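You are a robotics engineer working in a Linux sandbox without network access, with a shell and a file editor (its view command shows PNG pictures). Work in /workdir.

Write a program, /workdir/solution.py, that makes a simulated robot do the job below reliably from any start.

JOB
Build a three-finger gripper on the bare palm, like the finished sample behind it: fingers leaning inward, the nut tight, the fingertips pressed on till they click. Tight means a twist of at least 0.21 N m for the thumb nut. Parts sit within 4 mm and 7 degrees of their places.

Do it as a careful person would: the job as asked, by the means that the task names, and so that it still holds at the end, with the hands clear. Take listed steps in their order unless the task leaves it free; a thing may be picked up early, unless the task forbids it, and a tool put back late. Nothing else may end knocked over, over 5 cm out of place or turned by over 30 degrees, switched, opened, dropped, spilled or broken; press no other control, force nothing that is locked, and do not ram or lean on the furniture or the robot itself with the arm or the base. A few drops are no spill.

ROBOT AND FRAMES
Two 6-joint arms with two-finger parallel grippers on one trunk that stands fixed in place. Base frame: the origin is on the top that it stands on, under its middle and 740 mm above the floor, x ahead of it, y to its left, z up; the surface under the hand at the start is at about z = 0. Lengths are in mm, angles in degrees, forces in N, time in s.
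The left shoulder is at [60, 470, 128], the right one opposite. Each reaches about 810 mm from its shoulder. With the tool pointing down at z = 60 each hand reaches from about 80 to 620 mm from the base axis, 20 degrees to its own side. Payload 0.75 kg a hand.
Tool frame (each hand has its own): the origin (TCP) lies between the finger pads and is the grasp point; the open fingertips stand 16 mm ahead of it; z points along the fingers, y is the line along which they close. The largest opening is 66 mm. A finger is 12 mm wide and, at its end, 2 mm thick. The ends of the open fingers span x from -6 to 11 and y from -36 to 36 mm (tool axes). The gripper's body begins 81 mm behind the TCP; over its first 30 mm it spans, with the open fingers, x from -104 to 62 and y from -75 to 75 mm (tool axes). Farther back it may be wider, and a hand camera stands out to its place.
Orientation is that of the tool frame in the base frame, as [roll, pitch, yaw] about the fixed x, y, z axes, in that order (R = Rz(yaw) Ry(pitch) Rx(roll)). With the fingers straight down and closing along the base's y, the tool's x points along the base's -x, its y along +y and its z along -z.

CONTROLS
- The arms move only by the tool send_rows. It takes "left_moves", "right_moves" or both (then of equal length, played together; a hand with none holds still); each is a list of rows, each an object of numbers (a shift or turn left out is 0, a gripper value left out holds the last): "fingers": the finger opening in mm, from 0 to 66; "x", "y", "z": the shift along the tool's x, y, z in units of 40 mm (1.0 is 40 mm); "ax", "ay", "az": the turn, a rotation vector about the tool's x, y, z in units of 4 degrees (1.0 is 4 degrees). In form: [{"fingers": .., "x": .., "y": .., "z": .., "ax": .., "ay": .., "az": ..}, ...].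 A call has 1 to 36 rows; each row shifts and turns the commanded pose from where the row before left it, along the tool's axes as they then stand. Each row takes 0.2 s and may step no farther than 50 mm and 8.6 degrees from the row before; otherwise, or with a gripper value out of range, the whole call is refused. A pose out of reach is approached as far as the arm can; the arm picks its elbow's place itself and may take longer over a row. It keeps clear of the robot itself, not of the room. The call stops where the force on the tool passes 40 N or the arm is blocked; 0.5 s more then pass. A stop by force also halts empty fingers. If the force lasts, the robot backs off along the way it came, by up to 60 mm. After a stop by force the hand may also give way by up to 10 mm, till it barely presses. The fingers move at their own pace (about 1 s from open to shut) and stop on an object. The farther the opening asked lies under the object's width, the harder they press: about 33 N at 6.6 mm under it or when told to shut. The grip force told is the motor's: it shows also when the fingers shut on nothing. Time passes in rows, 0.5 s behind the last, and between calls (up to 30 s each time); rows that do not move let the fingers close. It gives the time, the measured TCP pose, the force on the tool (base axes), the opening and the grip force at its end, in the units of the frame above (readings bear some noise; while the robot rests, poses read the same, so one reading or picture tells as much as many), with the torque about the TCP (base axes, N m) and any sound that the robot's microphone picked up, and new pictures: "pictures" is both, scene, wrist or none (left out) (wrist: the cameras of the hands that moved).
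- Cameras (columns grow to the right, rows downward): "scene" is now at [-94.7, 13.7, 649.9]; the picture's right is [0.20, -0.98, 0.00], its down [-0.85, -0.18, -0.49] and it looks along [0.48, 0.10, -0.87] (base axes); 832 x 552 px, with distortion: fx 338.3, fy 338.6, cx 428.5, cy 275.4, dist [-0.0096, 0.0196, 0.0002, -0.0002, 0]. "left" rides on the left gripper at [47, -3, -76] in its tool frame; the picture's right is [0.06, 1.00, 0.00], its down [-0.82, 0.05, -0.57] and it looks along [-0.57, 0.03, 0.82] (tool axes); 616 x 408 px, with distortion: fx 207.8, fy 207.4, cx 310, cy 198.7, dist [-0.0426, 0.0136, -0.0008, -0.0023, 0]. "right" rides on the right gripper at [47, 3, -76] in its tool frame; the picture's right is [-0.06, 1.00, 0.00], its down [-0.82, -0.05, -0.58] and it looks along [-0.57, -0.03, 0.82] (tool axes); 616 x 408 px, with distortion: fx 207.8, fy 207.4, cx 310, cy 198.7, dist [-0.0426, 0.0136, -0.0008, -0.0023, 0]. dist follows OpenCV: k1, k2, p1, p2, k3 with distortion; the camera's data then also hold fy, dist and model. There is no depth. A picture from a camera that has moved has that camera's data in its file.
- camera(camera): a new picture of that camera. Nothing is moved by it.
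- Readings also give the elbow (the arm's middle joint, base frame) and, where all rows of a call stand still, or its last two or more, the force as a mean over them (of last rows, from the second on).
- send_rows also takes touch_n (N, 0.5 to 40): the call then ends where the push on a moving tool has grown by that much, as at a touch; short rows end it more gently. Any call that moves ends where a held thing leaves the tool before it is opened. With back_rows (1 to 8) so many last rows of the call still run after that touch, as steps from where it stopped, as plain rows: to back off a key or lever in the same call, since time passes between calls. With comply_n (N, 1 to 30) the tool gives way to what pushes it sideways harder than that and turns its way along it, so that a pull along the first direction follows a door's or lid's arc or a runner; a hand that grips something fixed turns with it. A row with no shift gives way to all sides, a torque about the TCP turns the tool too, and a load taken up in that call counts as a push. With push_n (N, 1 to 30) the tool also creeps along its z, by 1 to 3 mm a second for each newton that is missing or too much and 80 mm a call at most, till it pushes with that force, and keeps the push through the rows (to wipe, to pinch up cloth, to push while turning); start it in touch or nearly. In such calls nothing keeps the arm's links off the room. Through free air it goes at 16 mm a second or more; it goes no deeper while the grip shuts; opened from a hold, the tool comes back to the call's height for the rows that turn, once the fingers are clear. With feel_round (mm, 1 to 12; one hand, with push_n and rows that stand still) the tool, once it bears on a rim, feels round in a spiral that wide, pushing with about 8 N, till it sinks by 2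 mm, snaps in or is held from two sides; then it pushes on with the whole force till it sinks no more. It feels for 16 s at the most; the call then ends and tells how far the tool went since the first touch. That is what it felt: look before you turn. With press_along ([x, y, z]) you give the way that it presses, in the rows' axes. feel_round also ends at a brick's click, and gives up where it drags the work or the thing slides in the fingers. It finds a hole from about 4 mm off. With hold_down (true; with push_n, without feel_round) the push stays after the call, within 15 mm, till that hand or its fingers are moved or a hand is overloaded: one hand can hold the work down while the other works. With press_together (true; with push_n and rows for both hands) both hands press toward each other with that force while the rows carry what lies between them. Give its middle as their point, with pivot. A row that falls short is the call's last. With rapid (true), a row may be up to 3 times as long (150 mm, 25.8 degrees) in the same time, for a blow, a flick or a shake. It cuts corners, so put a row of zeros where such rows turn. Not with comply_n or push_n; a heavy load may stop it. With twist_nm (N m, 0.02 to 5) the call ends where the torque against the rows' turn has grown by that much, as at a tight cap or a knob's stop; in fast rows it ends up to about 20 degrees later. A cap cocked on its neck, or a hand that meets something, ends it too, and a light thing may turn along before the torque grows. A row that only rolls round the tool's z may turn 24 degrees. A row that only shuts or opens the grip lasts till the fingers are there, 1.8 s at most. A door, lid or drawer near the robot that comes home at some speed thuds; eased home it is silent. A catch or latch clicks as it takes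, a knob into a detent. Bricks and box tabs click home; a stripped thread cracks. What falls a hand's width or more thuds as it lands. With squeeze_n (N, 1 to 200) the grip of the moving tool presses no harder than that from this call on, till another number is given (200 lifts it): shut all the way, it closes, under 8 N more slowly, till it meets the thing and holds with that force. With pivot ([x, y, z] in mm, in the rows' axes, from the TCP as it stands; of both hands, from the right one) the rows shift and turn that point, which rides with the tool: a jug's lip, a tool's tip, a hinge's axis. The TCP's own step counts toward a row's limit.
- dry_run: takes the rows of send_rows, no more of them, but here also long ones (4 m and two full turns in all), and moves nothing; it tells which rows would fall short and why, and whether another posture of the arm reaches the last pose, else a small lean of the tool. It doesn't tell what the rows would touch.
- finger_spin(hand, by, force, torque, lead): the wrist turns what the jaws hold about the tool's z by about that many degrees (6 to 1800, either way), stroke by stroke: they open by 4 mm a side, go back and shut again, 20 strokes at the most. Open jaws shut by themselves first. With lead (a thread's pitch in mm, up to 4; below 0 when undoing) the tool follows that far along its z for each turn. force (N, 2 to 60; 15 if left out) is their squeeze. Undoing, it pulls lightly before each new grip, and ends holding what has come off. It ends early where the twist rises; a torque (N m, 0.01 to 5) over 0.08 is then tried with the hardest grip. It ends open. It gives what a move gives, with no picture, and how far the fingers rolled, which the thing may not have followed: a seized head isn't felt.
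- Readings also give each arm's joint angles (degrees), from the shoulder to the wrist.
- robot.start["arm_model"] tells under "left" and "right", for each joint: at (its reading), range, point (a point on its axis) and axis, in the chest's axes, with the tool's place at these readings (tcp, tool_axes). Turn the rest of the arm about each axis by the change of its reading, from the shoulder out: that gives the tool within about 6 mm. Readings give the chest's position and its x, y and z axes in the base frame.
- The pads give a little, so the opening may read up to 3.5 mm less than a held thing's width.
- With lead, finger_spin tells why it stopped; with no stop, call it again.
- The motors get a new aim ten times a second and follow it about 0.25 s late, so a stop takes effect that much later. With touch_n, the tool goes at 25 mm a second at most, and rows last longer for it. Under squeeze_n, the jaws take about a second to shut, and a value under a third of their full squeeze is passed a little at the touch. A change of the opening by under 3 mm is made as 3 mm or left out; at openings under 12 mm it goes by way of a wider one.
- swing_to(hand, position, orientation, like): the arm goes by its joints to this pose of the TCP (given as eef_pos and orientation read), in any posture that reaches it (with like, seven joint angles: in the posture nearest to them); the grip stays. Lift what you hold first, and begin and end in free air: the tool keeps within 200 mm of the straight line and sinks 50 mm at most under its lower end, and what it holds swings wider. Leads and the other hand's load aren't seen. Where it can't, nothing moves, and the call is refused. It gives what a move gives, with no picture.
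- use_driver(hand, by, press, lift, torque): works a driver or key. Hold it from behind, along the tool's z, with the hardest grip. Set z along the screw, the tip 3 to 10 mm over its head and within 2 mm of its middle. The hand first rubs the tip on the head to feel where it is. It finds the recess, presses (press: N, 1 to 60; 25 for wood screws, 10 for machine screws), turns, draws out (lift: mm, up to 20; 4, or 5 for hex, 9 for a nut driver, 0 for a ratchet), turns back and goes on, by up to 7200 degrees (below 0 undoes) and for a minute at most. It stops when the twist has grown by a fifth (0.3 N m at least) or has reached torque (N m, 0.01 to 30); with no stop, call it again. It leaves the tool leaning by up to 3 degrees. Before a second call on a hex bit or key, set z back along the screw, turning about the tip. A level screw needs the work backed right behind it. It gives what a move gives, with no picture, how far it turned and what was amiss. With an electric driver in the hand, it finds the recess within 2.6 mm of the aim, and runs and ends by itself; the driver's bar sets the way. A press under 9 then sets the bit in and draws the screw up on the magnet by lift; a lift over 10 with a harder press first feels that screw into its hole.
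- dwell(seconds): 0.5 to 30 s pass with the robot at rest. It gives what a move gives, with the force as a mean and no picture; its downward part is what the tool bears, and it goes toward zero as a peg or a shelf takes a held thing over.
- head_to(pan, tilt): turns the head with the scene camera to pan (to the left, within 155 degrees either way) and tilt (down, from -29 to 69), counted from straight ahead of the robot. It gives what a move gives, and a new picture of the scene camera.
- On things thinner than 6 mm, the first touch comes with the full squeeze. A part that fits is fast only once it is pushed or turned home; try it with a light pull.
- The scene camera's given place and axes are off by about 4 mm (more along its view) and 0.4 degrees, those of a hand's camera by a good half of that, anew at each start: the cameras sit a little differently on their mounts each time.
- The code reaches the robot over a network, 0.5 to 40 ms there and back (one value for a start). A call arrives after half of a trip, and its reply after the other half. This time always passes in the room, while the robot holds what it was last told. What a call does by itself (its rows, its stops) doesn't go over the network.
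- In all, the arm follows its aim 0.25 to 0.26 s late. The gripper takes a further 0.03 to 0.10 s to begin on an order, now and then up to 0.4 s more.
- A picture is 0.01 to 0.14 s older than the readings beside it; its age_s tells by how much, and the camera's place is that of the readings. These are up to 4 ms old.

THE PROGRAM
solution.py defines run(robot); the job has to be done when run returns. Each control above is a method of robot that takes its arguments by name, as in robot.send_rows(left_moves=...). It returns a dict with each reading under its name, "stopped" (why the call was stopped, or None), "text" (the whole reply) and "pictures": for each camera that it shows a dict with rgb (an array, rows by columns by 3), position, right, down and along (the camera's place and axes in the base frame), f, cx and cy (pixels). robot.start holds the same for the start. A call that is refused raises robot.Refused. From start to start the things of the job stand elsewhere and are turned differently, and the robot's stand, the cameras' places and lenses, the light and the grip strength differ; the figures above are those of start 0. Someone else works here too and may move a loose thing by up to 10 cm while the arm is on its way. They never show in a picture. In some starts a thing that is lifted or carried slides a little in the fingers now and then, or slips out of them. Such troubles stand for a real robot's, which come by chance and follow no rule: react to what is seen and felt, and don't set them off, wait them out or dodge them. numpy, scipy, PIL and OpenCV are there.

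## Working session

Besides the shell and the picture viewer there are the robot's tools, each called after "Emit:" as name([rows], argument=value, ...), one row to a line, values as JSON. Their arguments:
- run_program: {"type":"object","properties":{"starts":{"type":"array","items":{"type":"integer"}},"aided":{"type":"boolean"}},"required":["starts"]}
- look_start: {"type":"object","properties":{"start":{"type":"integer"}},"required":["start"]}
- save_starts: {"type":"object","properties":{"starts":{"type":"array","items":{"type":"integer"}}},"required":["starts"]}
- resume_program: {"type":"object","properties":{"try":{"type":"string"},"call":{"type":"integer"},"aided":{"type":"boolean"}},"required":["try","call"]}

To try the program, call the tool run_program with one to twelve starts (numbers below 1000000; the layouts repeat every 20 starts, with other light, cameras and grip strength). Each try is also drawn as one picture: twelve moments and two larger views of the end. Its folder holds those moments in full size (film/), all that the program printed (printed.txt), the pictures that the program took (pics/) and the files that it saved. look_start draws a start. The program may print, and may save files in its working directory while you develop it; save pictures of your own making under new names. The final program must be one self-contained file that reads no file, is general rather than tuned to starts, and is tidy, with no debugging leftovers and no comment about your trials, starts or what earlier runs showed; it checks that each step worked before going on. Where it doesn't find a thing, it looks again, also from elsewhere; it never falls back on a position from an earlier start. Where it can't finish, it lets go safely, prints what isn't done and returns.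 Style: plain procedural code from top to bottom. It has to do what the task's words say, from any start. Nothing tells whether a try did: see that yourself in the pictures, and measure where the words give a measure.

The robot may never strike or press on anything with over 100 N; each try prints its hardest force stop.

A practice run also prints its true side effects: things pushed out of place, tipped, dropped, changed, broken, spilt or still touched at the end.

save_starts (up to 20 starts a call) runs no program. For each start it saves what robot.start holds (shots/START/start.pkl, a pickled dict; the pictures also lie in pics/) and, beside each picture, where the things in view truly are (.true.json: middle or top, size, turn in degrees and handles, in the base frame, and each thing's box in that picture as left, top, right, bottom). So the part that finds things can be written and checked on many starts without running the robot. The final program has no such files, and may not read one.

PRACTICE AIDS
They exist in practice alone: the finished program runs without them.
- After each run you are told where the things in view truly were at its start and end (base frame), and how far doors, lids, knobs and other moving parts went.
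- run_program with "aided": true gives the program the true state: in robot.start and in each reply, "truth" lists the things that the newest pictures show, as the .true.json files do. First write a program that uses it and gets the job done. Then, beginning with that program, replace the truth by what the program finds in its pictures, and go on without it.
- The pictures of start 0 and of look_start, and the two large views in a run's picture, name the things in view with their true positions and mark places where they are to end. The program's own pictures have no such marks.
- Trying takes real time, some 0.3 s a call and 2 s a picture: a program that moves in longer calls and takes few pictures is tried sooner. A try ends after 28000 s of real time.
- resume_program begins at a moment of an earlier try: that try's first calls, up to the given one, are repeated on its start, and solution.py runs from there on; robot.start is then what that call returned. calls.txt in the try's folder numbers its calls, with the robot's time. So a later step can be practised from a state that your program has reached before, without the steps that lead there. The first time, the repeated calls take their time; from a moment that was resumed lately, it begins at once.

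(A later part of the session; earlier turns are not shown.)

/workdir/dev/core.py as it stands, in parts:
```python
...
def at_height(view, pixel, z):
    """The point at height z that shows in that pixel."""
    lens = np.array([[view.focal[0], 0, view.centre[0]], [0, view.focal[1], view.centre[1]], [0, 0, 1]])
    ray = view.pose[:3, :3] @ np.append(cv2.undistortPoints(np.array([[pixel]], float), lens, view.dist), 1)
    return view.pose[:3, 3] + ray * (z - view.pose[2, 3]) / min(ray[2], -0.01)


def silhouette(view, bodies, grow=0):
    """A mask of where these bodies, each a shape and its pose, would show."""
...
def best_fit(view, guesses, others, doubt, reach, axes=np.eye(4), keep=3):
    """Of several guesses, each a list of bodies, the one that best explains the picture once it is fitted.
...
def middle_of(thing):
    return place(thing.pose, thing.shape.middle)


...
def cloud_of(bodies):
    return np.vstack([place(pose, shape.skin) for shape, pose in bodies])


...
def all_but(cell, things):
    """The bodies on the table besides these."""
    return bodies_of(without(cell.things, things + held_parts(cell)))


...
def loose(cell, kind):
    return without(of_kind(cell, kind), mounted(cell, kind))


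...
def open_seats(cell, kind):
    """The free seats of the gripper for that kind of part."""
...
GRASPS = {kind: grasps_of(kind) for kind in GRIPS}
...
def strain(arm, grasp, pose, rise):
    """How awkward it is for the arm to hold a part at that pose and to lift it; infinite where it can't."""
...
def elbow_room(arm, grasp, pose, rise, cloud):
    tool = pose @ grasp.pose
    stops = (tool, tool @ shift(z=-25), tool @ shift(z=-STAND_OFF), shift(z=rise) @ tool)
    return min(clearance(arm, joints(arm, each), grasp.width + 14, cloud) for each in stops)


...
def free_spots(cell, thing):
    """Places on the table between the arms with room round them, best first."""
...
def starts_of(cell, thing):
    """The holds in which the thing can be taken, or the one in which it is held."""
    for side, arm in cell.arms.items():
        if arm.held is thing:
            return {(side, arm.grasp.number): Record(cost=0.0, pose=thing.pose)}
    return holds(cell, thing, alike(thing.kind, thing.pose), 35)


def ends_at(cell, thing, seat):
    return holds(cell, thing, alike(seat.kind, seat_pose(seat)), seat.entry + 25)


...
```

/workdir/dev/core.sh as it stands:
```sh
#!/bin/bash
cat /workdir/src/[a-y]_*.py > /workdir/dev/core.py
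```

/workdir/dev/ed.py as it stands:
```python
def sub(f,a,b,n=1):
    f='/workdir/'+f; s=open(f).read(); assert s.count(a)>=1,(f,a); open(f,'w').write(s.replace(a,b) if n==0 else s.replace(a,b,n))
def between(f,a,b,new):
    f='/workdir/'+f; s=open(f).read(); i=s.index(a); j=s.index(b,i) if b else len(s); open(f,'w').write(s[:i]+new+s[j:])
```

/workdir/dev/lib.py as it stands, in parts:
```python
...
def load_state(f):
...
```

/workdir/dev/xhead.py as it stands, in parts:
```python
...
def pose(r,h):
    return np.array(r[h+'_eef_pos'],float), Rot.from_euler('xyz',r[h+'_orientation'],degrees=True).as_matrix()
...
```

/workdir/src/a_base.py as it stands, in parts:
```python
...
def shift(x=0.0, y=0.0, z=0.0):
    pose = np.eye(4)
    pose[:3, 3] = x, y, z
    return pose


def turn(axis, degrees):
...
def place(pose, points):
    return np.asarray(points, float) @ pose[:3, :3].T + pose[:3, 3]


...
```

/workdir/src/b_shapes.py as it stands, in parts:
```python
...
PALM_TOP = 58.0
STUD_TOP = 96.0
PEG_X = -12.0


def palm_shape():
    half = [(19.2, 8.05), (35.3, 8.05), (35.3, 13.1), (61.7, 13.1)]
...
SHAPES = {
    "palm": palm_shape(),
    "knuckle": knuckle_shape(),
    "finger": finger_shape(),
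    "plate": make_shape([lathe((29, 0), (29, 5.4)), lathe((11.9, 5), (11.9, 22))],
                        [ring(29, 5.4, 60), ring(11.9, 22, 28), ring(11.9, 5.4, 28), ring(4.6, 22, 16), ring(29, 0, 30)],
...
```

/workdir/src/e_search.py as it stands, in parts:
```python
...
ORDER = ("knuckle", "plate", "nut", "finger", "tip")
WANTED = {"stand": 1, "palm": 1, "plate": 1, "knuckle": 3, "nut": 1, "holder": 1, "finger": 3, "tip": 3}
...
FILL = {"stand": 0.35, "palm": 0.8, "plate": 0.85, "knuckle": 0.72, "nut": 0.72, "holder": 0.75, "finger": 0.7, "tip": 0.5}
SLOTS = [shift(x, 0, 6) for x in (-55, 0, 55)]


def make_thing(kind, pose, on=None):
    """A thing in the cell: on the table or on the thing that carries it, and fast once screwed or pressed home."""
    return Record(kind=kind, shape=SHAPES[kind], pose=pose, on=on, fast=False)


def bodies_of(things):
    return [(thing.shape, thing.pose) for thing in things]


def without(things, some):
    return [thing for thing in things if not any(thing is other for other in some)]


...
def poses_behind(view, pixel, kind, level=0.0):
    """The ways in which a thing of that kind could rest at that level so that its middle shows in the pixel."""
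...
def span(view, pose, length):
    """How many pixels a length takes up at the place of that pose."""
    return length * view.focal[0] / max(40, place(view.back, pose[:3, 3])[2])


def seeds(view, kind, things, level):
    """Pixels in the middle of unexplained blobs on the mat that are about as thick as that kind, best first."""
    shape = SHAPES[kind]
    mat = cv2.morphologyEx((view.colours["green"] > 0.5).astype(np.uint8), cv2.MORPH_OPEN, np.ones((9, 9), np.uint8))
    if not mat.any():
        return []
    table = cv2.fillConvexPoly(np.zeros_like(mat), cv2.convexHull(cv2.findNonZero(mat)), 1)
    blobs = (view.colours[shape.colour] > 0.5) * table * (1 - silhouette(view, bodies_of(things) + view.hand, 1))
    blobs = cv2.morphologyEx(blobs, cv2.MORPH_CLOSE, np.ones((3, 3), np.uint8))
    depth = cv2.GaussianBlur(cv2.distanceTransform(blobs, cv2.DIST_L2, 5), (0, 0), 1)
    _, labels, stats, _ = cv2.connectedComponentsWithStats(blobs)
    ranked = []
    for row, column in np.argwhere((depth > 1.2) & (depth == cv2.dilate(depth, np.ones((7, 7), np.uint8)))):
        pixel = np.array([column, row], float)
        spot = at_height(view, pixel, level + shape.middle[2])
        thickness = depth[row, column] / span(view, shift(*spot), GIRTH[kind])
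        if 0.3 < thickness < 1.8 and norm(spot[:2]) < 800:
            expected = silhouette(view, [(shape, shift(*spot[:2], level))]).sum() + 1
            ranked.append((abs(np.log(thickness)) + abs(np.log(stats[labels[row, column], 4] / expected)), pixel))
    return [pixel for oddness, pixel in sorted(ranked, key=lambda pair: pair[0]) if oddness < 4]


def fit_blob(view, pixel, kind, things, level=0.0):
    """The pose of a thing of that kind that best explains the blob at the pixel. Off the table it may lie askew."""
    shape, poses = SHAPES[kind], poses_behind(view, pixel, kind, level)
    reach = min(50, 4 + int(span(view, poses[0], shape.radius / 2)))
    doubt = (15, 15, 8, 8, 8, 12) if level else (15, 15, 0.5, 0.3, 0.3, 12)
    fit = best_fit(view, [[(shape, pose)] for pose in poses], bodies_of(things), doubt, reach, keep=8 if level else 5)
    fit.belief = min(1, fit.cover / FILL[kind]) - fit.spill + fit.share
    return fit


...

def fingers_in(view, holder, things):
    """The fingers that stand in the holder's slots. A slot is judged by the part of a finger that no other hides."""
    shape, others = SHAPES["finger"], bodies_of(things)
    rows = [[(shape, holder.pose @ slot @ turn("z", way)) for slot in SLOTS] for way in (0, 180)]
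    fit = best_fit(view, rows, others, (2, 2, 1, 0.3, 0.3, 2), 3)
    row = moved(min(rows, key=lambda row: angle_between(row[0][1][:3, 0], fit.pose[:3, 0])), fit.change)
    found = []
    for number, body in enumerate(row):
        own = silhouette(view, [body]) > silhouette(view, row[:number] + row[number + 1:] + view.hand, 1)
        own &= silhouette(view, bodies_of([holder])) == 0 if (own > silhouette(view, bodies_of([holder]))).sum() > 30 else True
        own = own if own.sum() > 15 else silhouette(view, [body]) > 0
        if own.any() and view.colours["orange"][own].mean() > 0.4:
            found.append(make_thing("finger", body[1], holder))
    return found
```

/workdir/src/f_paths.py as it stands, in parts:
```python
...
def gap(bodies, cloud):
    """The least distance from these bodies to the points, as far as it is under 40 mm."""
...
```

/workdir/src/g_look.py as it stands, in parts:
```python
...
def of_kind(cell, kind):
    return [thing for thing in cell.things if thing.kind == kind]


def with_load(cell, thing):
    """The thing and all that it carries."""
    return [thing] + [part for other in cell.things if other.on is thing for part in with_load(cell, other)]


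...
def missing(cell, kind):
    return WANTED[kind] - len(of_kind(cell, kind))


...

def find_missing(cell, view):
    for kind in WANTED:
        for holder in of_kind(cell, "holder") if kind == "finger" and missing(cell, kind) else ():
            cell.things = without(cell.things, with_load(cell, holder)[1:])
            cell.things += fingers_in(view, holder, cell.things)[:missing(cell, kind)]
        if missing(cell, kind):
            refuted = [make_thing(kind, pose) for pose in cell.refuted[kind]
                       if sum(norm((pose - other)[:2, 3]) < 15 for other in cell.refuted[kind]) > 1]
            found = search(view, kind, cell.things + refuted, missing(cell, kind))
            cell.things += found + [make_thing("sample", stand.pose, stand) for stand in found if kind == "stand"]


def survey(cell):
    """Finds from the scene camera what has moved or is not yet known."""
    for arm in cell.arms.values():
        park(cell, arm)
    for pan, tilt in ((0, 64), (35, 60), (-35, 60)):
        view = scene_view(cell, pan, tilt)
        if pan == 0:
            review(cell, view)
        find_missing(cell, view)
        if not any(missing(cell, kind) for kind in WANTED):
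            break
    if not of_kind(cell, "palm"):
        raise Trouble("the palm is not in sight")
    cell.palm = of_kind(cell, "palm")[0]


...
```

View /tmp/m.png

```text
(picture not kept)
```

```bash
cd /workdir && cat src/d_vision.py
```

```text
# ---------------------------------------------------------------- pictures

MAT_COLOUR = np.array([72, 100, 77], np.float32)


def ramp(values, zero, one):
    return np.clip((values - zero) / (one - zero), 0, 1)


def make_view(picture, pose, hand=()):
    """A picture, its camera's pose, the bodies of the hand in front of it, and maps of its colours and edges."""
    rgb = picture["rgb"].astype(np.float32)
    smooth = cv2.GaussianBlur(rgb, (0, 0), 0.8)
    few = smooth[::4, ::4].reshape(-1, 3)
    few = few[(few[:, 1] > 1.17 * few[:, 0]) & (few[:, 1] > 1.08 * few[:, 2]) & (few[:, 1] > 35)]
    mat = np.median(few, axis=0) if len(few) > 200 else MAT_COLOUR
    r, g, b = cv2.split(smooth * (MAT_COLOUR / mat))
    blue, warm = ramp((b - g) / (g + 15), 0.12, 0.3), ramp((r - b) / (r + 15), 0.25, 0.45)
    red = ramp((r - g) / (r + 5), 0.26, 0.4)
    green = ramp((2 * g - r - b) / (2 * g + 10), 0.09, 0.18) * (1 - blue) * (1 - warm)
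    grey = 1 - np.minimum(1, green + blue + warm)
    colours = dict(green=green, blue=blue, orange=warm * red, brass=warm * (1 - red), grey=grey,
                   black=grey * ramp(g, 90, 70), white=grey * ramp(g, 75, 100), laden=grey * ramp(g, 130, 100) + warm * red,
                   wood=ramp((r - b) / (r + 15), 0.15, 0.25) * (1 - red))
    gx, gy = cv2.Sobel(smooth, -1, 1, 0, scale=1 / 8), cv2.Sobel(smooth, -1, 0, 1, scale=1 / 8)
    xx, yy, xy = (gx * gx).sum(2), (gy * gy).sum(2), (gx * gy).sum(2)
    grain = float(np.sqrt(np.median((xx + yy)[::4, ::4])))
    floor = xx + yy + (2 + 1.5 * grain) ** 2
    ways = cv2.GaussianBlur(np.dstack([(xx - yy) / floor, 2 * xy / floor]), (0, 0), 0.8)
    return Record(rgb=rgb, pose=pose, back=inv(pose), hand=list(hand), colours=colours, ways=ways, grain=grain,
                  size=np.array(rgb.shape[1::-1]), focal=np.array([picture["f"], picture["fy"]]),
                  centre=np.array([picture["cx"], picture["cy"]]), dist=np.array(picture["dist"], float))


def project(view, points):
    local = place(view.back, points)
    x, y = (local[..., :2] / np.maximum(local[..., 2:], 5)).T
    k1, k2, p1, p2, _ = view.dist
    r = np.minimum(x * x + y * y, 3)
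    gain = 1 + r * (k1 + r * k2) + np.clip(2 * (p1 * y + p2 * x), -0.02, 0.02)
    bent = [x * gain + p2 * r, y * gain + p1 * r]
    return np.array(bent).T * view.focal + view.centre


def at_height(view, pixel, z):
    """The point at height z that shows in that pixel."""
    lens = np.array([[view.focal[0], 0, view.centre[0]], [0, view.focal[1], view.centre[1]], [0, 0, 1]])
    ray = view.pose[:3, :3] @ np.append(cv2.undistortPoints(np.array([[pixel]], float), lens, view.dist), 1)
    return view.pose[:3, 3] + ray * (z - view.pose[2, 3]) / min(ray[2], -0.01)


def silhouette(view, bodies, grow=0):
    """A mask of where these bodies, each a shape and its pose, would show."""
    mask = np.zeros(view.size[::-1], np.uint8)
    for shape, pose in bodies:
        for solid in shape.solids:
            corners = place(pose, solid)
            depth = place(view.back, corners)[:, 2] - 8
            if depth.max() > 0:
                if depth.min() < 0:
                    front, behind = corners[depth > 0], corners[depth <= 0]
                    share = depth[depth > 0, None] / (depth[depth > 0, None] - depth[depth <= 0])
                    cuts = front[:, None] + share[..., None] * (behind - front[:, None])
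                    corners = np.vstack([front, *cuts])
                hull = cv2.convexHull(np.round(project(view, corners) * 16).astype(np.int32))
                cv2.fillConvexPoly(mask, hull, 255, cv2.LINE_AA, 4)
    mask = (mask > 215).astype(np.uint8)
    return cv2.dilate(mask, np.ones((2 * grow + 1,) * 2, np.uint8)) if grow else mask


def hidden(points, eye, shape, pose, swell):
    """Which points the shape, swollen by that much, hides from the eye."""
    points, eye = place(inv(pose), points), place(inv(pose), eye)
    covered = np.zeros(len(points), bool)
    rays, to_middle = points - eye, shape.middle - eye
    near = norm(np.cross(rays, to_middle), axis=1) < (shape.radius + swell) * norm(rays, axis=1)
    for faces in shape.planes if near.any() else ():
        a, b = points[near] @ faces[:, :3].T + faces[:, 3] - swell, faces[:, :3] @ eye + faces[:, 3] - swell
        t = a / np.where(a == b, 1e-9, a - b)
        enters, leaves = np.where((a > 0) & (b <= 0), t, 0).max(1), np.where((a <= 0) & (b > 0), t, 1).min(1)
        covered[near] |= (enters < leaves) & ~((a > 0) & (b > 0)).any(1)
    return covered


def visible_edges(view, bodies, others):
    """The edge samples of these bodies that the camera can see."""
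    eye, edges = view.pose[:3, 3], []
    for shape, pose in bodies:
        local = [shape.edges]
        for radius, z0, z1, x in shape.rounds:
            towards = place(inv(pose), eye)[:2] - [x, 0]
            spread = np.degrees(np.arccos(min(1, radius / norm(towards))))
            for side in (-spread, spread):
                local.append(place_edges(shift(x) @ turn("z", heading(towards) + side),
                                         line((radius, 0, z0), (radius, 0, z1), 1.5)))
        edges.append(place_edges(pose, np.vstack(local)))
    edges = np.vstack(edges)
    pixels = project(view, edges[:, :3])
    edges = edges[((pixels > 4) & (pixels < view.size - 5)).all(1) & (place(view.back, edges[:, :3])[:, 2] > 15)]
    for group, swell in ((bodies, -0.25), (others, 0.4), (view.hand, 0.7)):
        for shape, pose in group:
            edges = edges[~hidden(edges[:, :3], eye, shape, pose, swell)]
    return edges


def edge_pixels(view, edges):
    """Pixel, normal and weight of each edge sample."""
    pixels = project(view, edges[:, :3])
    along = (project(view, edges[:, :3] + 0.01 * edges[:, 3:]) - pixels) * 100
    length = norm(along, axis=1) + 1e-9
    return pixels, along[:, ::-1] * [-1, 1] / length[:, None], np.minimum(length / 3, 1)


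def nearest_steps(view, pixels, normals, reach):
    """How far along each normal the likeliest step in colour lies, and how clear it is (0 to 1)."""
    offsets = np.arange(-reach - 1, reach + 1.01, 0.25)
    profile = 0
    for aside in (-1, 0, 1):
        spots = (pixels + aside * normals[:, ::-1] * [1, -1])[:, None] + offsets[:, None] * normals[:, None]
        profile = profile + cv2.remap(view.rgb, spots.astype(np.float32), None, cv2.INTER_CUBIC, None, cv2.BORDER_REPLICATE)
    steps, offsets = norm(profile[:, 6:] - profile[:, :-6], axis=2) / 3, offsets[3:-3]
    peaks = np.pad((steps[:, 1:-1] > steps[:, :-2]) & (steps[:, 1:-1] >= steps[:, 2:]), ((0, 0), (1, 1)))
    merit = peaks * np.minimum(steps, 40) * np.exp(-(offsets / reach) ** 2)
    best = np.clip(merit.argmax(1), 1, len(offsets) - 2)
    before, top, after = (steps[np.arange(len(best)), best + i] for i in (-1, 0, 1))
    fine = np.clip(0.5 * (before - after) / (before - 2 * top + after - 1e-9), -1, 1)
    return offsets[best] + 0.25 * fine, ramp(top, 3 + 1.5 * view.grain, 8 + 3 * view.grain) * (merit.max(1) > 0)


def pixel_rates(view, points, frame):
    """How the points' pixels move with each of the six small steps in the frame."""
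    pixels = project(view, points)
    slides = np.stack([(project(view, points + 0.01 * axis) - pixels) * 100 for axis in frame[:3, :3].T], -1)
    return np.dstack([slides, np.radians(np.cross(place(inv(frame), points)[:, None], slides))])


def moved(bodies, change):
    return [(shape, change @ pose) for shape, pose in bodies]


def fit_edges(view, bodies, others, frame, doubt, start=np.zeros(6), reaches=(3, 2, 1.5, 1.5)):
    """Moves the bodies as one till their edges lie on the picture's.

    The doubt says how far they may be off, as six steps in the frame. Returns the change of pose, the share
    and the amount of visible edge that agrees, and how firmly the picture holds each step.
    """
    step, firmness, share, amount = np.array(start, float), np.zeros((6, 6)), 0.0, 0.0
    prior = np.diag(1 / np.square(doubt))
    for reach in reaches:
        change = frame @ from_step(step) @ inv(frame)
        edges = visible_edges(view, moved(bodies, change), others)
        if len(edges) < 8:
            return Record(change=change, share=0.0, amount=0.0, firmness=firmness)
        pixels, normals, weights = edge_pixels(view, edges)
        offsets, clear = nearest_steps(view, pixels, normals, reach)
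        rates = np.einsum("ni,nij->nj", normals, pixel_rates(view, edges[:, :3], frame @ shift(*step[:3])))
        more = np.zeros(6)
        for width in (reach / 2, reach / 4, max(0.35, reach / 6)):
            trust = 2 * weights * clear / (1 + ((offsets - rates @ more) / width) ** 2)
            firmness = rates.T @ (rates * trust[:, None])
            more = np.linalg.solve(firmness + prior, rates.T @ (trust * offsets) - prior @ step)
        step += more
        amount = weights @ (clear * (abs(offsets - rates @ more) < 0.7))
        share = amount / weights.sum()
    return Record(change=frame @ from_step(step) @ inv(frame), share=share, amount=amount, firmness=firmness)


def evidence(view, colour, others):
    """For each pixel: whether it has the colour (1 to -1, 0 where something else explains it), and its edge's way."""
    has = 2 * view.colours[colour] - 1
    alike = [(shape, pose) for shape, pose in others if shape.colour == colour or colour in ("grey", "black", "white")]
    has[silhouette(view, alike, 1) > 0] *= 0.0
    has[(silhouette(view, others) > 0) & (has < 0)] *= 0.5
    layers = np.dstack([has, view.ways])
    layers[silhouette(view, view.hand, 1) > 0] = 0
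    return cv2.copyMakeBorder(layers, 64, 64, 64, 64, cv2.BORDER_CONSTANT)


def best_shift(view, layers, bodies, others, reach):
    """Slides the bodies' look over the picture. Returns the best shift and its scores for colour and edges."""
    mask = silhouette(view, bodies)
    x, y, width, height = cv2.boundingRect(cv2.dilate(mask, None))
    edges = visible_edges(view, bodies, others)
    if width < 4 or height < 4 or len(edges) < 8:
        return Record(shift=np.zeros(2), score=-1.0, area=0.0, length=0.0, colour=0.0, edge=0.0)
    pixels, normals, weights = edge_pixels(view, edges)
    look = np.zeros((height, width, 3), np.float32)
    look[..., 0] = mask[y:y + height, x:x + width]
    area, length = look[..., 0].sum(), weights.sum()
    columns, rows = np.clip(np.round(pixels).astype(int) - [x, y], 0, [width - 1, height - 1]).T
    way = np.c_[normals[:, 0] ** 2 - normals[:, 1] ** 2, 2 * normals[:, 0] * normals[:, 1]]
    np.add.at(look[..., 1:], (rows, columns), way * weights[:, None] * area / length)
    patch = layers[y + 64 - reach:y + 64 + height + reach, x + 64 - reach:x + 64 + width + reach]
    _, _, _, (dx, dy) = cv2.minMaxLoc(cv2.matchTemplate(patch, look, cv2.TM_CCORR))
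    sums = (patch[dy:dy + height, dx:dx + width] * look).sum((0, 1))
    return Record(shift=np.array([dx, dy]) - reach, area=area, length=length, colour=sums[0],
                  edge=sums[1:].sum() * length / area)


def best_fit(view, guesses, others, doubt, reach, axes=np.eye(4), keep=3):
    """Of several guesses, each a list of bodies, the one that best explains the picture once it is fitted.

    The doubt counts along the given axes, about the first body's middle; reach is in pixels.
    """
    shape = guesses[0][0][0]
    layers = evidence(view, shape.colour, others)
    matches = [best_shift(view, layers, bodies, others, reach) for bodies in guesses]
    area, length = max(m.area for m in matches) + 1, max(m.length for m in matches) + 1

    def merit(match):
        return match.colour / area + (match.edge - 0.2 * match.length) / length

    fits = []
    for match, bodies in sorted(zip(matches, guesses), key=lambda pair: -merit(pair[0]))[:keep]:
        frame = axes.copy()
        frame[:3, 3] = place(bodies[0][1], shape.middle)
        seen = visible_edges(view, bodies, others)
        rates = pixel_rates(view, seen[:, :3].mean(0, keepdims=True) if len(seen) else frame[None, :3, 3], frame)[0]
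        gain = rates.T * np.square(doubt)[:, None]
        fit = fit_edges(view, bodies, others, frame, doubt, gain @ np.linalg.solve(rates @ gain + np.eye(2), match.shift),
                        (5, 3, 2, 1.5, 1.5) if area > 5000 else (3, 2, 1.5, 1.5))
        fit.pose = fit.change @ bodies[0][1]
        match = best_shift(view, layers, moved(bodies, fit.change), others, 0)
        fit.merit = merit(match) + (fit.amount - 0.4 * match.length) / length
        fit.merit += 0.12 * (fit.pose[2, 2] > 0.9)
        fit.frame = frame
        fits.append(fit)
    fit = max(fits, key=lambda fit: fit.merit)
    inside = silhouette(view, [(shape, fit.pose)]) > 0
    around = (silhouette(view, [(shape, fit.pose)], 4) > 0) & (silhouette(view, [(shape, fit.pose)], 1) == 0)
    has = layers[64:-64, 64:-64, 0]
    fit.cover = np.maximum(has[inside], 0).sum() / (abs(has[inside]).sum() + 0.1 * inside.sum() + 1)
    fit.spill = np.maximum(has[around], 0).sum() / (around.sum() + 1)
    return fit
```

```bash
cd /workdir && export OMP_NUM_THREADS=1 OPENBLAS_NUM_THREADS=1 && dev/core.sh && cat > dev/t_ng.py <<'EOF'
from lib import *
for f,kind in (('runs/021_start127/state483.pkl','finger'),('runs/021_start128/state102.pkl','knuckle'),('runs/021_start124/state403.pkl','finger'),('runs/021_start121/state500.pkl','finger')):
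    cell=load_state(f); print(f)
    for t in loose(cell,kind):
        print(kind,t.on and t.on.kind,middle_of(t),'z axis',t.pose[:3,2],'x axis',t.pose[:3,0])
        st=starts_of(cell,t); print(' starts',[(s[0],GRASPS[kind][n].pitch,GRASPS[kind][n].width,round(h.cost,1)) for (s,n),h in st.items()][:14],len(st))
        cloud=cloud_of(all_but(cell,[t])); rows=[]
        for side,arm in cell.arms.items():
            for g in GRASPS[kind]:
                c=strain(arm,g,t.pose,35)
                if c<np.inf: rows.append((round(elbow_room(arm,g,t.pose,35,cloud),1),side[0],g.pitch,g.width,round(c,1)))
        print(' best rooms',sorted(rows)[::-1][:6]); print(' spots',free_spots(cell,t))
    print(' ends',[[(s[0],GRASPS[kind][n].pitch,GRASPS[kind][n].width) for (s,n),h in ends_at(cell,t,seat).items() if abs(GRASPS[kind][n].pitch)>=45] for seat in open_seats(cell,kind)])
EOF
cd dev && ln -sfn ../runs runs && python3 t_ng.py | sed 's/np.float64//g' | cut -c1-700
```

```text
runs/021_start127/state483.pkl
finger None [256.19  -7.53   8.97] z axis [-0.75  0.66  0.  ] x axis [0.66 0.75 0.  ]
 starts [('l', -105, 20.0, (3.8)), ('l', -105, 20.0, (3.7)), ('l', -90, 20.0, (2.0)), ('l', -90, 20.0, (1.3)), ('l', -75, 20.0, (2.0)), ('l', -90, 24.4, (2.8)), ('l', -90, 24.4, (1.4)), ('l', -75, 24.4, (1.9)), ('r', -135, 20.0, (5.5)), ('r', -120, 20.0, (3.7)), ('r', -120, 20.0, (3.4)), ('r', -105, 20.0, (2.4)), ('r', -105, 20.0, (2.3)), ('r', -90, 20.0, (1.6))] 24
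 best rooms [((4.0), 'r', -90, 24.4, (0.7)), ((4.0), 'r', -90, 24.4, (0.5)), ((4.0), 'r', -90, 20.0, (0.7)), ((4.0), 'r', -90, 20.0, (0.5)), ((4.0), 'l', -90, 24.4, (1.8)), ((4.0), 'l', -90, 24.4, (0.4))]
 spots [array([320, -20]), array([400, -40]), array([260, -60]), array([120, -80])]
 ends [[('l', 45, 18.0), ('l', 45, 18.0), ('l', 45, 18.0), ('l', 45, 18.0), ('l', 45, 24.4), ('l', 45, 24.4), ('l', 60, 24.4), ('l', 60, 24.4), ('r', -45, 24.4)]]
runs/021_start128/state102.pkl
knuckle None [255.86 -26.57  11.81] z axis [-0.98 -0.17 -0.  ] x axis [-0.17  0.98 -0.  ]
 starts [] 0
 best rooms [((-8.3), 'r', -45, 24.2, (3.7)), ((-8.3), 'l', -45, 24.2, (3.8)), ((-8.8), 'r', -75, 24.2, (1.2)), ((-8.8), 'r', -75, 24.2, (0.9)), ((-8.8), 'l', -75, 24.2, (1.1)), ((-8.8), 'l', -75, 24.2, (1.1))]
 spots [array([140, -60]), array([120,  20]), array([120, 140]), array([ 200, -100])]
 ends [[('l', -45, 24.0), ('l', -45, 24.0), ('l', 45, 24.0), ('l', 45, 24.0), ('l', 60, 24.0), ('l', 60, 24.0), ('l', -45, 24.0), ('l', -45, 24.0), ('l', 45, 24.0), ('l', 45, 24.0), ('l', 60, 24.0), ('l', 60, 24.0), ('l', -60, 24.2), ('l', -60, 24.2), ('l', -45, 24.2), ('l', -45, 24.2), ('l', -60, 24.2), ('l', -60, 24.2), ('l', -45, 24.2), ('l', -45, 24.2), ('r', 45, 24.0), ('r', 45, 24.0), ('r', 45, 24.0), ('r', 45, 24.0)]]
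runs/021_start124/state403.pkl
finger None [ 357.03 -199.71   11.68] z axis [-0.28 -0.95  0.09] x axis [0.03 0.09 1.  ]
 starts [] 0
 best rooms [((-3.4), 'r', 90, 18.0, (1.4)), ((-3.4), 'r', 90, 18.0, (0.3)), ((-3.9), 'r', 105, 18.0, (2.6)), ((-3.9), 'r', 105, 18.0, (0.8)), ((-4.1), 'r', 120, 18.0, (4.0)), ((-4.2), 'r', 105, 18.0, (2.6))]
 spots [array([300,  60]), array([120, 120]), array([340, -40]), array([240, 100])]
finger None [ 377.91 -208.09    9.  ] z axis [ 0.4   0.92 -0.  ] x axis [ 0.92 -0.4   0.  ]
 starts [] 0
 best rooms [((-2.7), 'r', -120, 24.4, (4.0)), ((-3.0), 'r', -105, 24.4, (1.6)), ((-3.0), 'r', -105, 24.4, (0.9)), ((-3.1), 'r', -75, 20.0, (1.7)), ((-3.1), 'r', -90, 24.4, (1.3)), ((-3.1), 'r', -90, 24.4, (0.2))]
 spots [array([300,  60]), array([120, 120]), array([340, -40]), array([240, 100])]
 ends [[('l', -60, 20.0), ('l', -60, 20.0), ('l', -45, 20.0), ('l', -45, 20.0), ('l', -60, 20.0), ('l', -60, 20.0), ('l', -45, 20.0), ('l', -45, 20.0), ('l', -60, 24.4), ('l', -60, 24.4), ('l', -45, 24.4), ('l', -45, 24.4), ('r', 60, 24.4), ('r', 60, 24.4)], [('l', 45, 18.0), ('l', 45, 18.0), ('l', 60, 18.0), ('l', 60, 18.0), ('l', 45, 18.0), ('l', 45, 18.0), ('l', 60, 18.0), ('l', 60, 18.0), ('l', 45, 20.0), ('l', 45, 20.0), ('l', 60, 20.0), ('l', 60, 20.0), ('l', 45, 20.0), ('l', 45, 20.0), ('l', 60, 20.0), ('l', 60, 20.0), ('l', 45, 24.4), ('l', 45, 24.4), ('l', 60, 24.4), ('l', 60, 24.4), ('r', -60, 24.4), ('r', -60, 24.4), ('r', -45, 24.4), ('r', -45, 24.4)]]
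runs/021_start121/state500.pkl
finger holder [ 348.02 -293.48   54.42] z axis [-0.01 -0.01  1.  ] x axis [ 0.36 -0.93 -0.01]
 starts [('r', -60, 18.0, (6.6)), ('r', -45, 18.0, (3.9)), ('r', -30, 18.0, (2.3)), ('r', -30, 18.0, (1.8)), ('r', -15, 18.0, (1.2)), ('r', -15, 18.0, (0.9)), ('r', 0, 18.0, (0.7)), ('r', 0, 18.0, (0.5)), ('r', 15, 18.0, (1.0)), ('r', 15, 18.0, (1.2)), ('r', 30, 18.0, (2.0)), ('r', 30, 18.0, (2.3)), ('r', 45, 18.0, (3.5)), ('r', 45, 18.0, (4.0))] 60
 best rooms [((33.3), 'r', 0, 18.0, (0.7)), ((33.3), 'r', 0, 18.0, (0.5)), ((29.8), 'r', 0, 18.0, (0.7)), ((29.8), 'r', 0, 18.0, (0.5)), ((29.2), 'r', -15, 18.0, (1.2)), ((29.2), 'r', -15, 18.0, (0.9))]
 spots [array([160,  80]), array([400,   0]), array([240, 100]), array([340,  60])]
finger None [ 309.2  -148.74   11.82] z axis [0.2  0.97 0.1 ] x axis [-0.02 -0.09  1.  ]
 starts [] 0
 best rooms [((-4.5), 'r', 120, 18.0, (5.4)), ((-5.6), 'r', 120, 18.0, (5.4)), ((-6.5), 'r', 120, 18.0, (5.4)), ((-7.5), 'r', 105, 18.0, (2.4)), ((-7.5), 'r', 105, 18.0, (1.8)), ((-7.8), 'r', 120, 18.0, (5.4))]
 spots [array([160,  80]), array([400,   0]), array([240, 100]), array([340,  60])]
 ends [[('l', 45, 24.4), ('l', 45, 24.4), ('l', 60, 24.4), ('l', 60, 24.4), ('r', 45, 18.0), ('r', 45, 18.0), ('r', 60, 18.0), ('r', 60, 18.0), ('r', 45, 18.0), ('r', 45, 18.0), ('r', 60, 18.0), ('r', 60, 18.0)], [('l', -60, 24.4), ('l', -60, 24.4), ('l', -45, 24.4), ('l', -45, 24.4), ('r', 45, 18.0), ('r', 45, 18.0), ('r', 60, 18.0), ('r', 60, 18.0), ('r', 45, 18.0), ('r', 45, 18.0), ('r', 60, 18.0), ('r', 60, 18.0), ('r', 45, 20.0), ('r', 45, 20.0), ('r', 60, 20.0), ('r', 60, 20.0), ('r', 45, 20.0), ('r', 45, 20.0), ('r', 60, 20.0), ('r', 60, 20.0), ('r', -45, 24.4), ('r', -45, 24.4), ('r', 45, 24.4), ('r', 45, 24.4), ('r', 60, 24.4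), ('r', 60, 24.4)]]
```

```bash
cd /workdir && awk '$1>=369 && $1<=407' runs/021_start124/out.txt | grep -v "nudge\|seatfit\|track palm" | cut -c1-420; grep survey runs/021_start124/out.txt | head -2 | cut -c1-420
```

```text
369  TROUBLE in TEST : drop finger [ 339. -256.  179.]
370     >> send_rows {} heard: thud
371 back_off
378 survey stand 517 108 -10/0; sample* 517 108 -10/0; palm 163 -61 37/0; plate* 163 -61 37/0; knuckle* 118 -43 157/0; knuckle* 202 -32 37/0; nut* 163 -61 37/0; holder 338 -291 68/2; finger* 169 -109 -83/0; tip 35 -103 -0/0; tip 101 -181 0/0; tip 92 -241 -0/0; knuckle* 169 -109 -83/0; finger* 319 -335 -110/1
378 inspect
387 look_around
403  TROUBLE in plan : no grasp brings the finger to its place
403 back_off
406 survey stand 517 108 -10/0; sample* 517 108 -10/0; palm 163 -61 37/0; plate* 163 -61 37/0; knuckle* 119 -43 157/0; knuckle* 202 -32 37/0; nut* 163 -61 37/0; holder 338 -291 68/2; finger* 170 -109 -83/0; tip 35 -103 -0/0; tip 101 -181 0/0; tip 92 -241 -0/0; knuckle* 170 -109 -83/0; finger 361 -254 -24/90; finger* 321 -338 -113/1
406  TROUBLE in plan : no grasp brings the finger to its place
406 back_off
  5 survey stand 510 106 -10/0; sample* 510 106 -10/0; palm 156 -61 38/1; plate 381 -49 -0/0; knuckle 115 223 82/0; knuckle 359 222 -1/0; knuckle 284 -140 -172/0; nut 258 111 -0/0; holder 329 -296 68/0; finger* 312 -341 -112/0; finger* 333 -290 -112/0; finger* 354 -239 -112/0; tip 28 -105 -0/0; tip 94 -183 0/0; tip 85 -243 -0/0
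 47 survey stand 517 108 -10/0; sample* 517 108 -10/0; palm 163 -59 39/0; plate 388 -48 -0/0; knuckle 122 224 82/0; knuckle 366 224 -1/0; nut 265 113 -0/0; holder 336 -294 68/0; finger* 319 -339 -112/0; finger* 340 -289 -112/0; finger* 361 -238 -112/0; tip 35 -103 -0/0; tip 101 -181 0/0; tip 92 -241 -0/0; knuckle 413 -108 127/90
```

```bash
cd /workdir && cp -r src dev/keep/src_run021 && cat dev/ed.py dev/t_scene.py dev/t_plan.py && ls shots | tr '\n' ' '
```

```text
def sub(f,a,b,n=1):
    f='/workdir/'+f; s=open(f).read(); assert s.count(a)>=1,(f,a); open(f,'w').write(s.replace(a,b) if n==0 else s.replace(a,b,n))
def between(f,a,b,new):
    f='/workdir/'+f; s=open(f).read(); i=s.index(a); j=s.index(b,i) if b else len(s); open(f,'w').write(s[:i]+new+s[j:])
from lib import *
def fixed(): return [make_thing('mast',np.eye(4))]+[make_thing('base',shift(60,y,0)) for y in (470,-470)]
def test(f,tr,verbose=False):
    v=view_of(f);things=fixed();t0=time.time();out=[]
    truth=[true_pose(t)+(t['tilt'],) for t in tr if t['name'] in KIND]
    for k,n in WANTED.items():
        new=[]
        if k=='finger':
            for h in [t for t in things if t.kind=='holder']: new+=fingers_in(v,h,things)
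        if len(new)<n: new+=search(v,k,things+new,n-len(new))
        things+=new
        if k=='stand' and new: things.append(make_thing('sample',new[0].pose))
        s=''
        for t in new:
            c=[(norm((p[:3,3]-t.pose[:3,3])[:2]),p) for kk,p,_ in truth if kk==k]
            e=''
            if c:
                d,p=min(c,key=lambda x:x[0]);per=t.shape.period
                y=(heading(t.pose[:2,0])-heading(p[:2,0])+per/2)%per-per/2 if per else 0
                bad=d>20 or abs(y)>12 or t.pose[2,2]<.99
                e='%s%.0f/%.0f/%.0f'%('!!' if bad else '',d,y,angle_between(t.pose[:3,2],UP))
            if verbose or '!!' in e: s+=' %s'%e
        if len(new)<n: s+=' MISSING %d'%(n-len(new))
        if s: out.append(k+s)
    print(f,'%.1fs'%(time.time()-t0),' | '.join(out),flush=True)
    return v,things
if __name__=='__main__':
    for s in sys.argv[1:]:
        if s.isdigit(): v,things=test(f'../shots/{s}/pics/000_scene.png',json.load(open(f'../shots/{s}/pics/000_scene.true.json'))['things'])
        else: v,things=test(s,json.load(open(f'../shots/{int(s.split("start")[1].split("/")[0])%20}/pics/000_scene.true.json'))['things'])
    cv2.imwrite('/tmp/a.png',draw(v,[bodies_of([t]) for t in things if len(t.shape.edges)],scale=3))
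from lib import *
def offline_cell(s):
    st=pickle.load(open(f'../shots/{s}/start.pkl','rb'));robot=Record(start=st)
    cell=Record(robot=robot,arms={x:make_arm(robot,x) for x in('left','right')},scene_error=np.eye(4))
    for a in cell.arms.values(): a.q=joints(a,shift(300,a.shoulder[1],280)@DOWN)
    cell.things=[make_thing('mast',np.eye(4))]+[make_thing('base',shift(60,y,0)) for y in (470,-470)]
    v=view_of(f'../shots/{s}/pics/000_scene.png')
    for t in search(v,'stand',cell.things,1): cell.things+=[t,make_thing('sample',t.pose,t)]
    for t in json.load(open(f'../shots/{s}/pics/000_scene.true.json'))['things']:
        if t['name'] in KIND:
            k,p=true_pose(t)
            if t['tilt']>45: p=search(v,'finger',cell.things+[make_thing('finger',true_pose(x)[1]) for x in json.load(open(f'../shots/{s}/pics/000_scene.true.json'))['things'] if x['name']=='gripper finger' and x['tilt']<45],1)[0].pose
            cell.things.append(make_thing(k,p))
    for f in of_kind(cell,'finger'):
        if f.pose[2,2]>.9: f.on=of_kind(cell,'holder')[0]
        else: f.pose=shift(*(np.array([318,-156])-place(f.pose,(-3.5,0,49))[:2]))@f.pose
    cell.palm=of_kind(cell,'palm')[0]
    return cell
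if __name__=='__main__':
  print({k:len(g) for k,g in GRASPS.items()})
  for s in map(int,sys.argv[1:]):
    cell=offline_cell(s);out=[];t0=time.time()
    for kind in('knuckle','plate','nut','finger','tip'):
        n=0
        while open_seats(cell,kind) and loose(cell,kind) and n<8:
            n+=1
            try:c=plan(cell,[t for t in loose(cell,kind) if kind=='finger' and not t.on] or loose(cell,kind),open_seats(cell,kind))
            except Trouble as e: out.append('!!'+str(e));break
            hop=any(c.thing is f for f in mounted(cell,kind))
            c.thing.pose=c.end;c.thing.on=c.seat.host if c.seat else None
            out.append('%s%s%d%s:%.0f'%(kind[0],c.side[0].upper(),c.grasp.pitch,('^' if hop else '') if c.seat else '~',c.cost))
    print(s,'%.0fs'%(time.time()-t0),' '.join(out),flush=True)
0 1 10 11 12 13 14 15 16 17 18 19 2 3 4 5 6 7 8 9 
```

```bash
cd /workdir && cat > /tmp/e2.py <<'EOF'
from ed import *
B='src/b_shapes.py';E='src/e_search.py';L='src/g_look.py';G='src/h_grasps.py';H='src/i_handle.py';K='src/k_job.py';F='src/f_paths.py'
sub(B,'PEG_X = -12.0\n','''PEG_X = -12.0
# Turned round its blade's middle line, a finger looks nearly the same.
MIRRORED = shift(z=24.8) @ turn("y", -10.4) @ turn("z", 180) @ turn("y", 10.4) @ shift(z=-24.8)
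''')
sub(E,'SLOTS = [shift(x, 0, 6) for x in (-55, 0, 55)]\n','''SLOTS = [shift(x, 0, 6) for x in (-55, 0, 55)]
# The things on which a fallen part can come to rest, and the heights of their tops.
TOPS = {"holder": 24.0, "palm": PALM_TOP}
''')
sub(E,'return Record(kind=kind, shape=SHAPES[kind], pose=pose, on=on, fast=False)','return Record(kind=kind, shape=SHAPES[kind], pose=pose, on=on, fast=False, examined=False)')
sub(E,'def seeds(view, kind, things, level):','def seeds(view, kind, things, level=0.0):')
between(E,'def fit_blob(','def fingers_in(','''def is_over(top, point, margin):
    return gap(bodies_of([top]), np.array([[*point[:2], TOPS[top.kind] - 1]])) < margin


def fit_blob(view, pixel, kind, things, top=None):
    """The pose of a thing of that kind that best explains the blob at the pixel. On a top it may lie askew."""
    shape, poses = SHAPES[kind], poses_behind(view, pixel, kind, TOPS[top.kind] if top else 0)
    reach = min(50, 4 + int(span(view, poses[0], shape.radius / 2)))
    doubt = (15, 15, 8, 8, 8, 12) if top else (15, 15, 0.5, 0.3, 0.3, 12)
    others = bodies_of(without(things, [top]))
    fit = best_fit(view, [[(shape, pose)] for pose in poses], others, doubt, reach, keep=8 if top else 5)
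    if kind == "finger":
        fit = best_fit(view, [[(shape, fit.pose)], [(shape, fit.pose @ MIRRORED)]], others, doubt, 2)
    fit.belief = min(1, fit.cover / FILL[kind]) - fit.spill + fit.share
    if top:
        fit.belief -= 0.15 if is_over(top, place(fit.pose, shape.middle), shape.radius / 2) else 1
    return fit


def search(view, kind, things, count, tops=()):
    """The fits of up to that many things of a kind, on the table or on the tops, besides the things already known."""
    found, tried = [], np.zeros(view.size[::-1], np.uint8)
    pixels = seeds(view, kind, things)[:4 * count + 6]
    for top in tops:
        on_top = seeds(view, kind, without(things, [top]), TOPS[top.kind])
        pixels += [pixel for pixel in on_top if is_over(top, at_height(view, pixel, TOPS[top.kind]), 5)][:3]
    for pixel in pixels:
        if tried[int(pixel[1]), int(pixel[0])] or sum(fit.belief > 1.65 for fit in found) >= count:
            continue
        known = things + [make_thing(kind, fit.pose) for fit in found]
        behind = [top for top in tops if is_over(top, at_height(view, pixel, TOPS[top.kind] + 10), 35)]
        fit = max((fit_blob(view, pixel, kind, known, top) for top in [None, *behind]), key=lambda fit: fit.belief)
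        apart = gap(bodies_of(known), place(fit.pose, [SHAPES[kind].middle])) > 0
        if apart and fit.cover > 0.6 * FILL[kind] and fit.spill < 0.4 and fit.belief > 1.2:
            found.append(fit)
            tried |= silhouette(view, [(SHAPES[kind], fit.pose)], 1)
    return sorted(found, key=lambda fit: -fit.belief)[:count]


''')
between(L,'def find_missing(cell, view):','def survey(cell):','''def tops_for(cell, kind):
    """Where a part of that kind may lie besides the table: only one whose turn has come can have fallen."""
    due = cell.palm and kind in ORDER and not any(open_seats(cell, earlier) for earlier in ORDER[:ORDER.index(kind)])
    return [thing for thing in cell.things if thing.kind in TOPS and due]


def find_missing(cell, view):
    for kind in WANTED:
        for holder in of_kind(cell, "holder") if kind == "finger" and missing(cell, kind) and not view.close else ():
            cell.things = without(cell.things, with_load(cell, holder)[1:])
            cell.things += fingers_in(view, holder, cell.things)[:missing(cell, kind)]
        if missing(cell, kind):
            refuted = [make_thing(kind, pose) for pose in cell.refuted[kind]
                       if sum(norm((pose - other)[:2, 3]) < 15 for other in cell.refuted[kind]) > 1]
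            for fit in search(view, kind, cell.things + refuted, missing(cell, kind), tops_for(cell, kind)):
                cell.things.append(make_thing(kind, fit.pose))
                cell.things += [make_thing("sample", fit.pose, cell.things[-1])] if kind == "stand" else []


''')
EOF
grep -n "close" src/*.py | cut -c1-160
```

```text
src/g_look.py:11:def wrist_view(arm, close=True):
src/g_look.py:15:    if close:
src/g_look.py:109:                find_missing(cell, wrist_view(arm, close=False))
```

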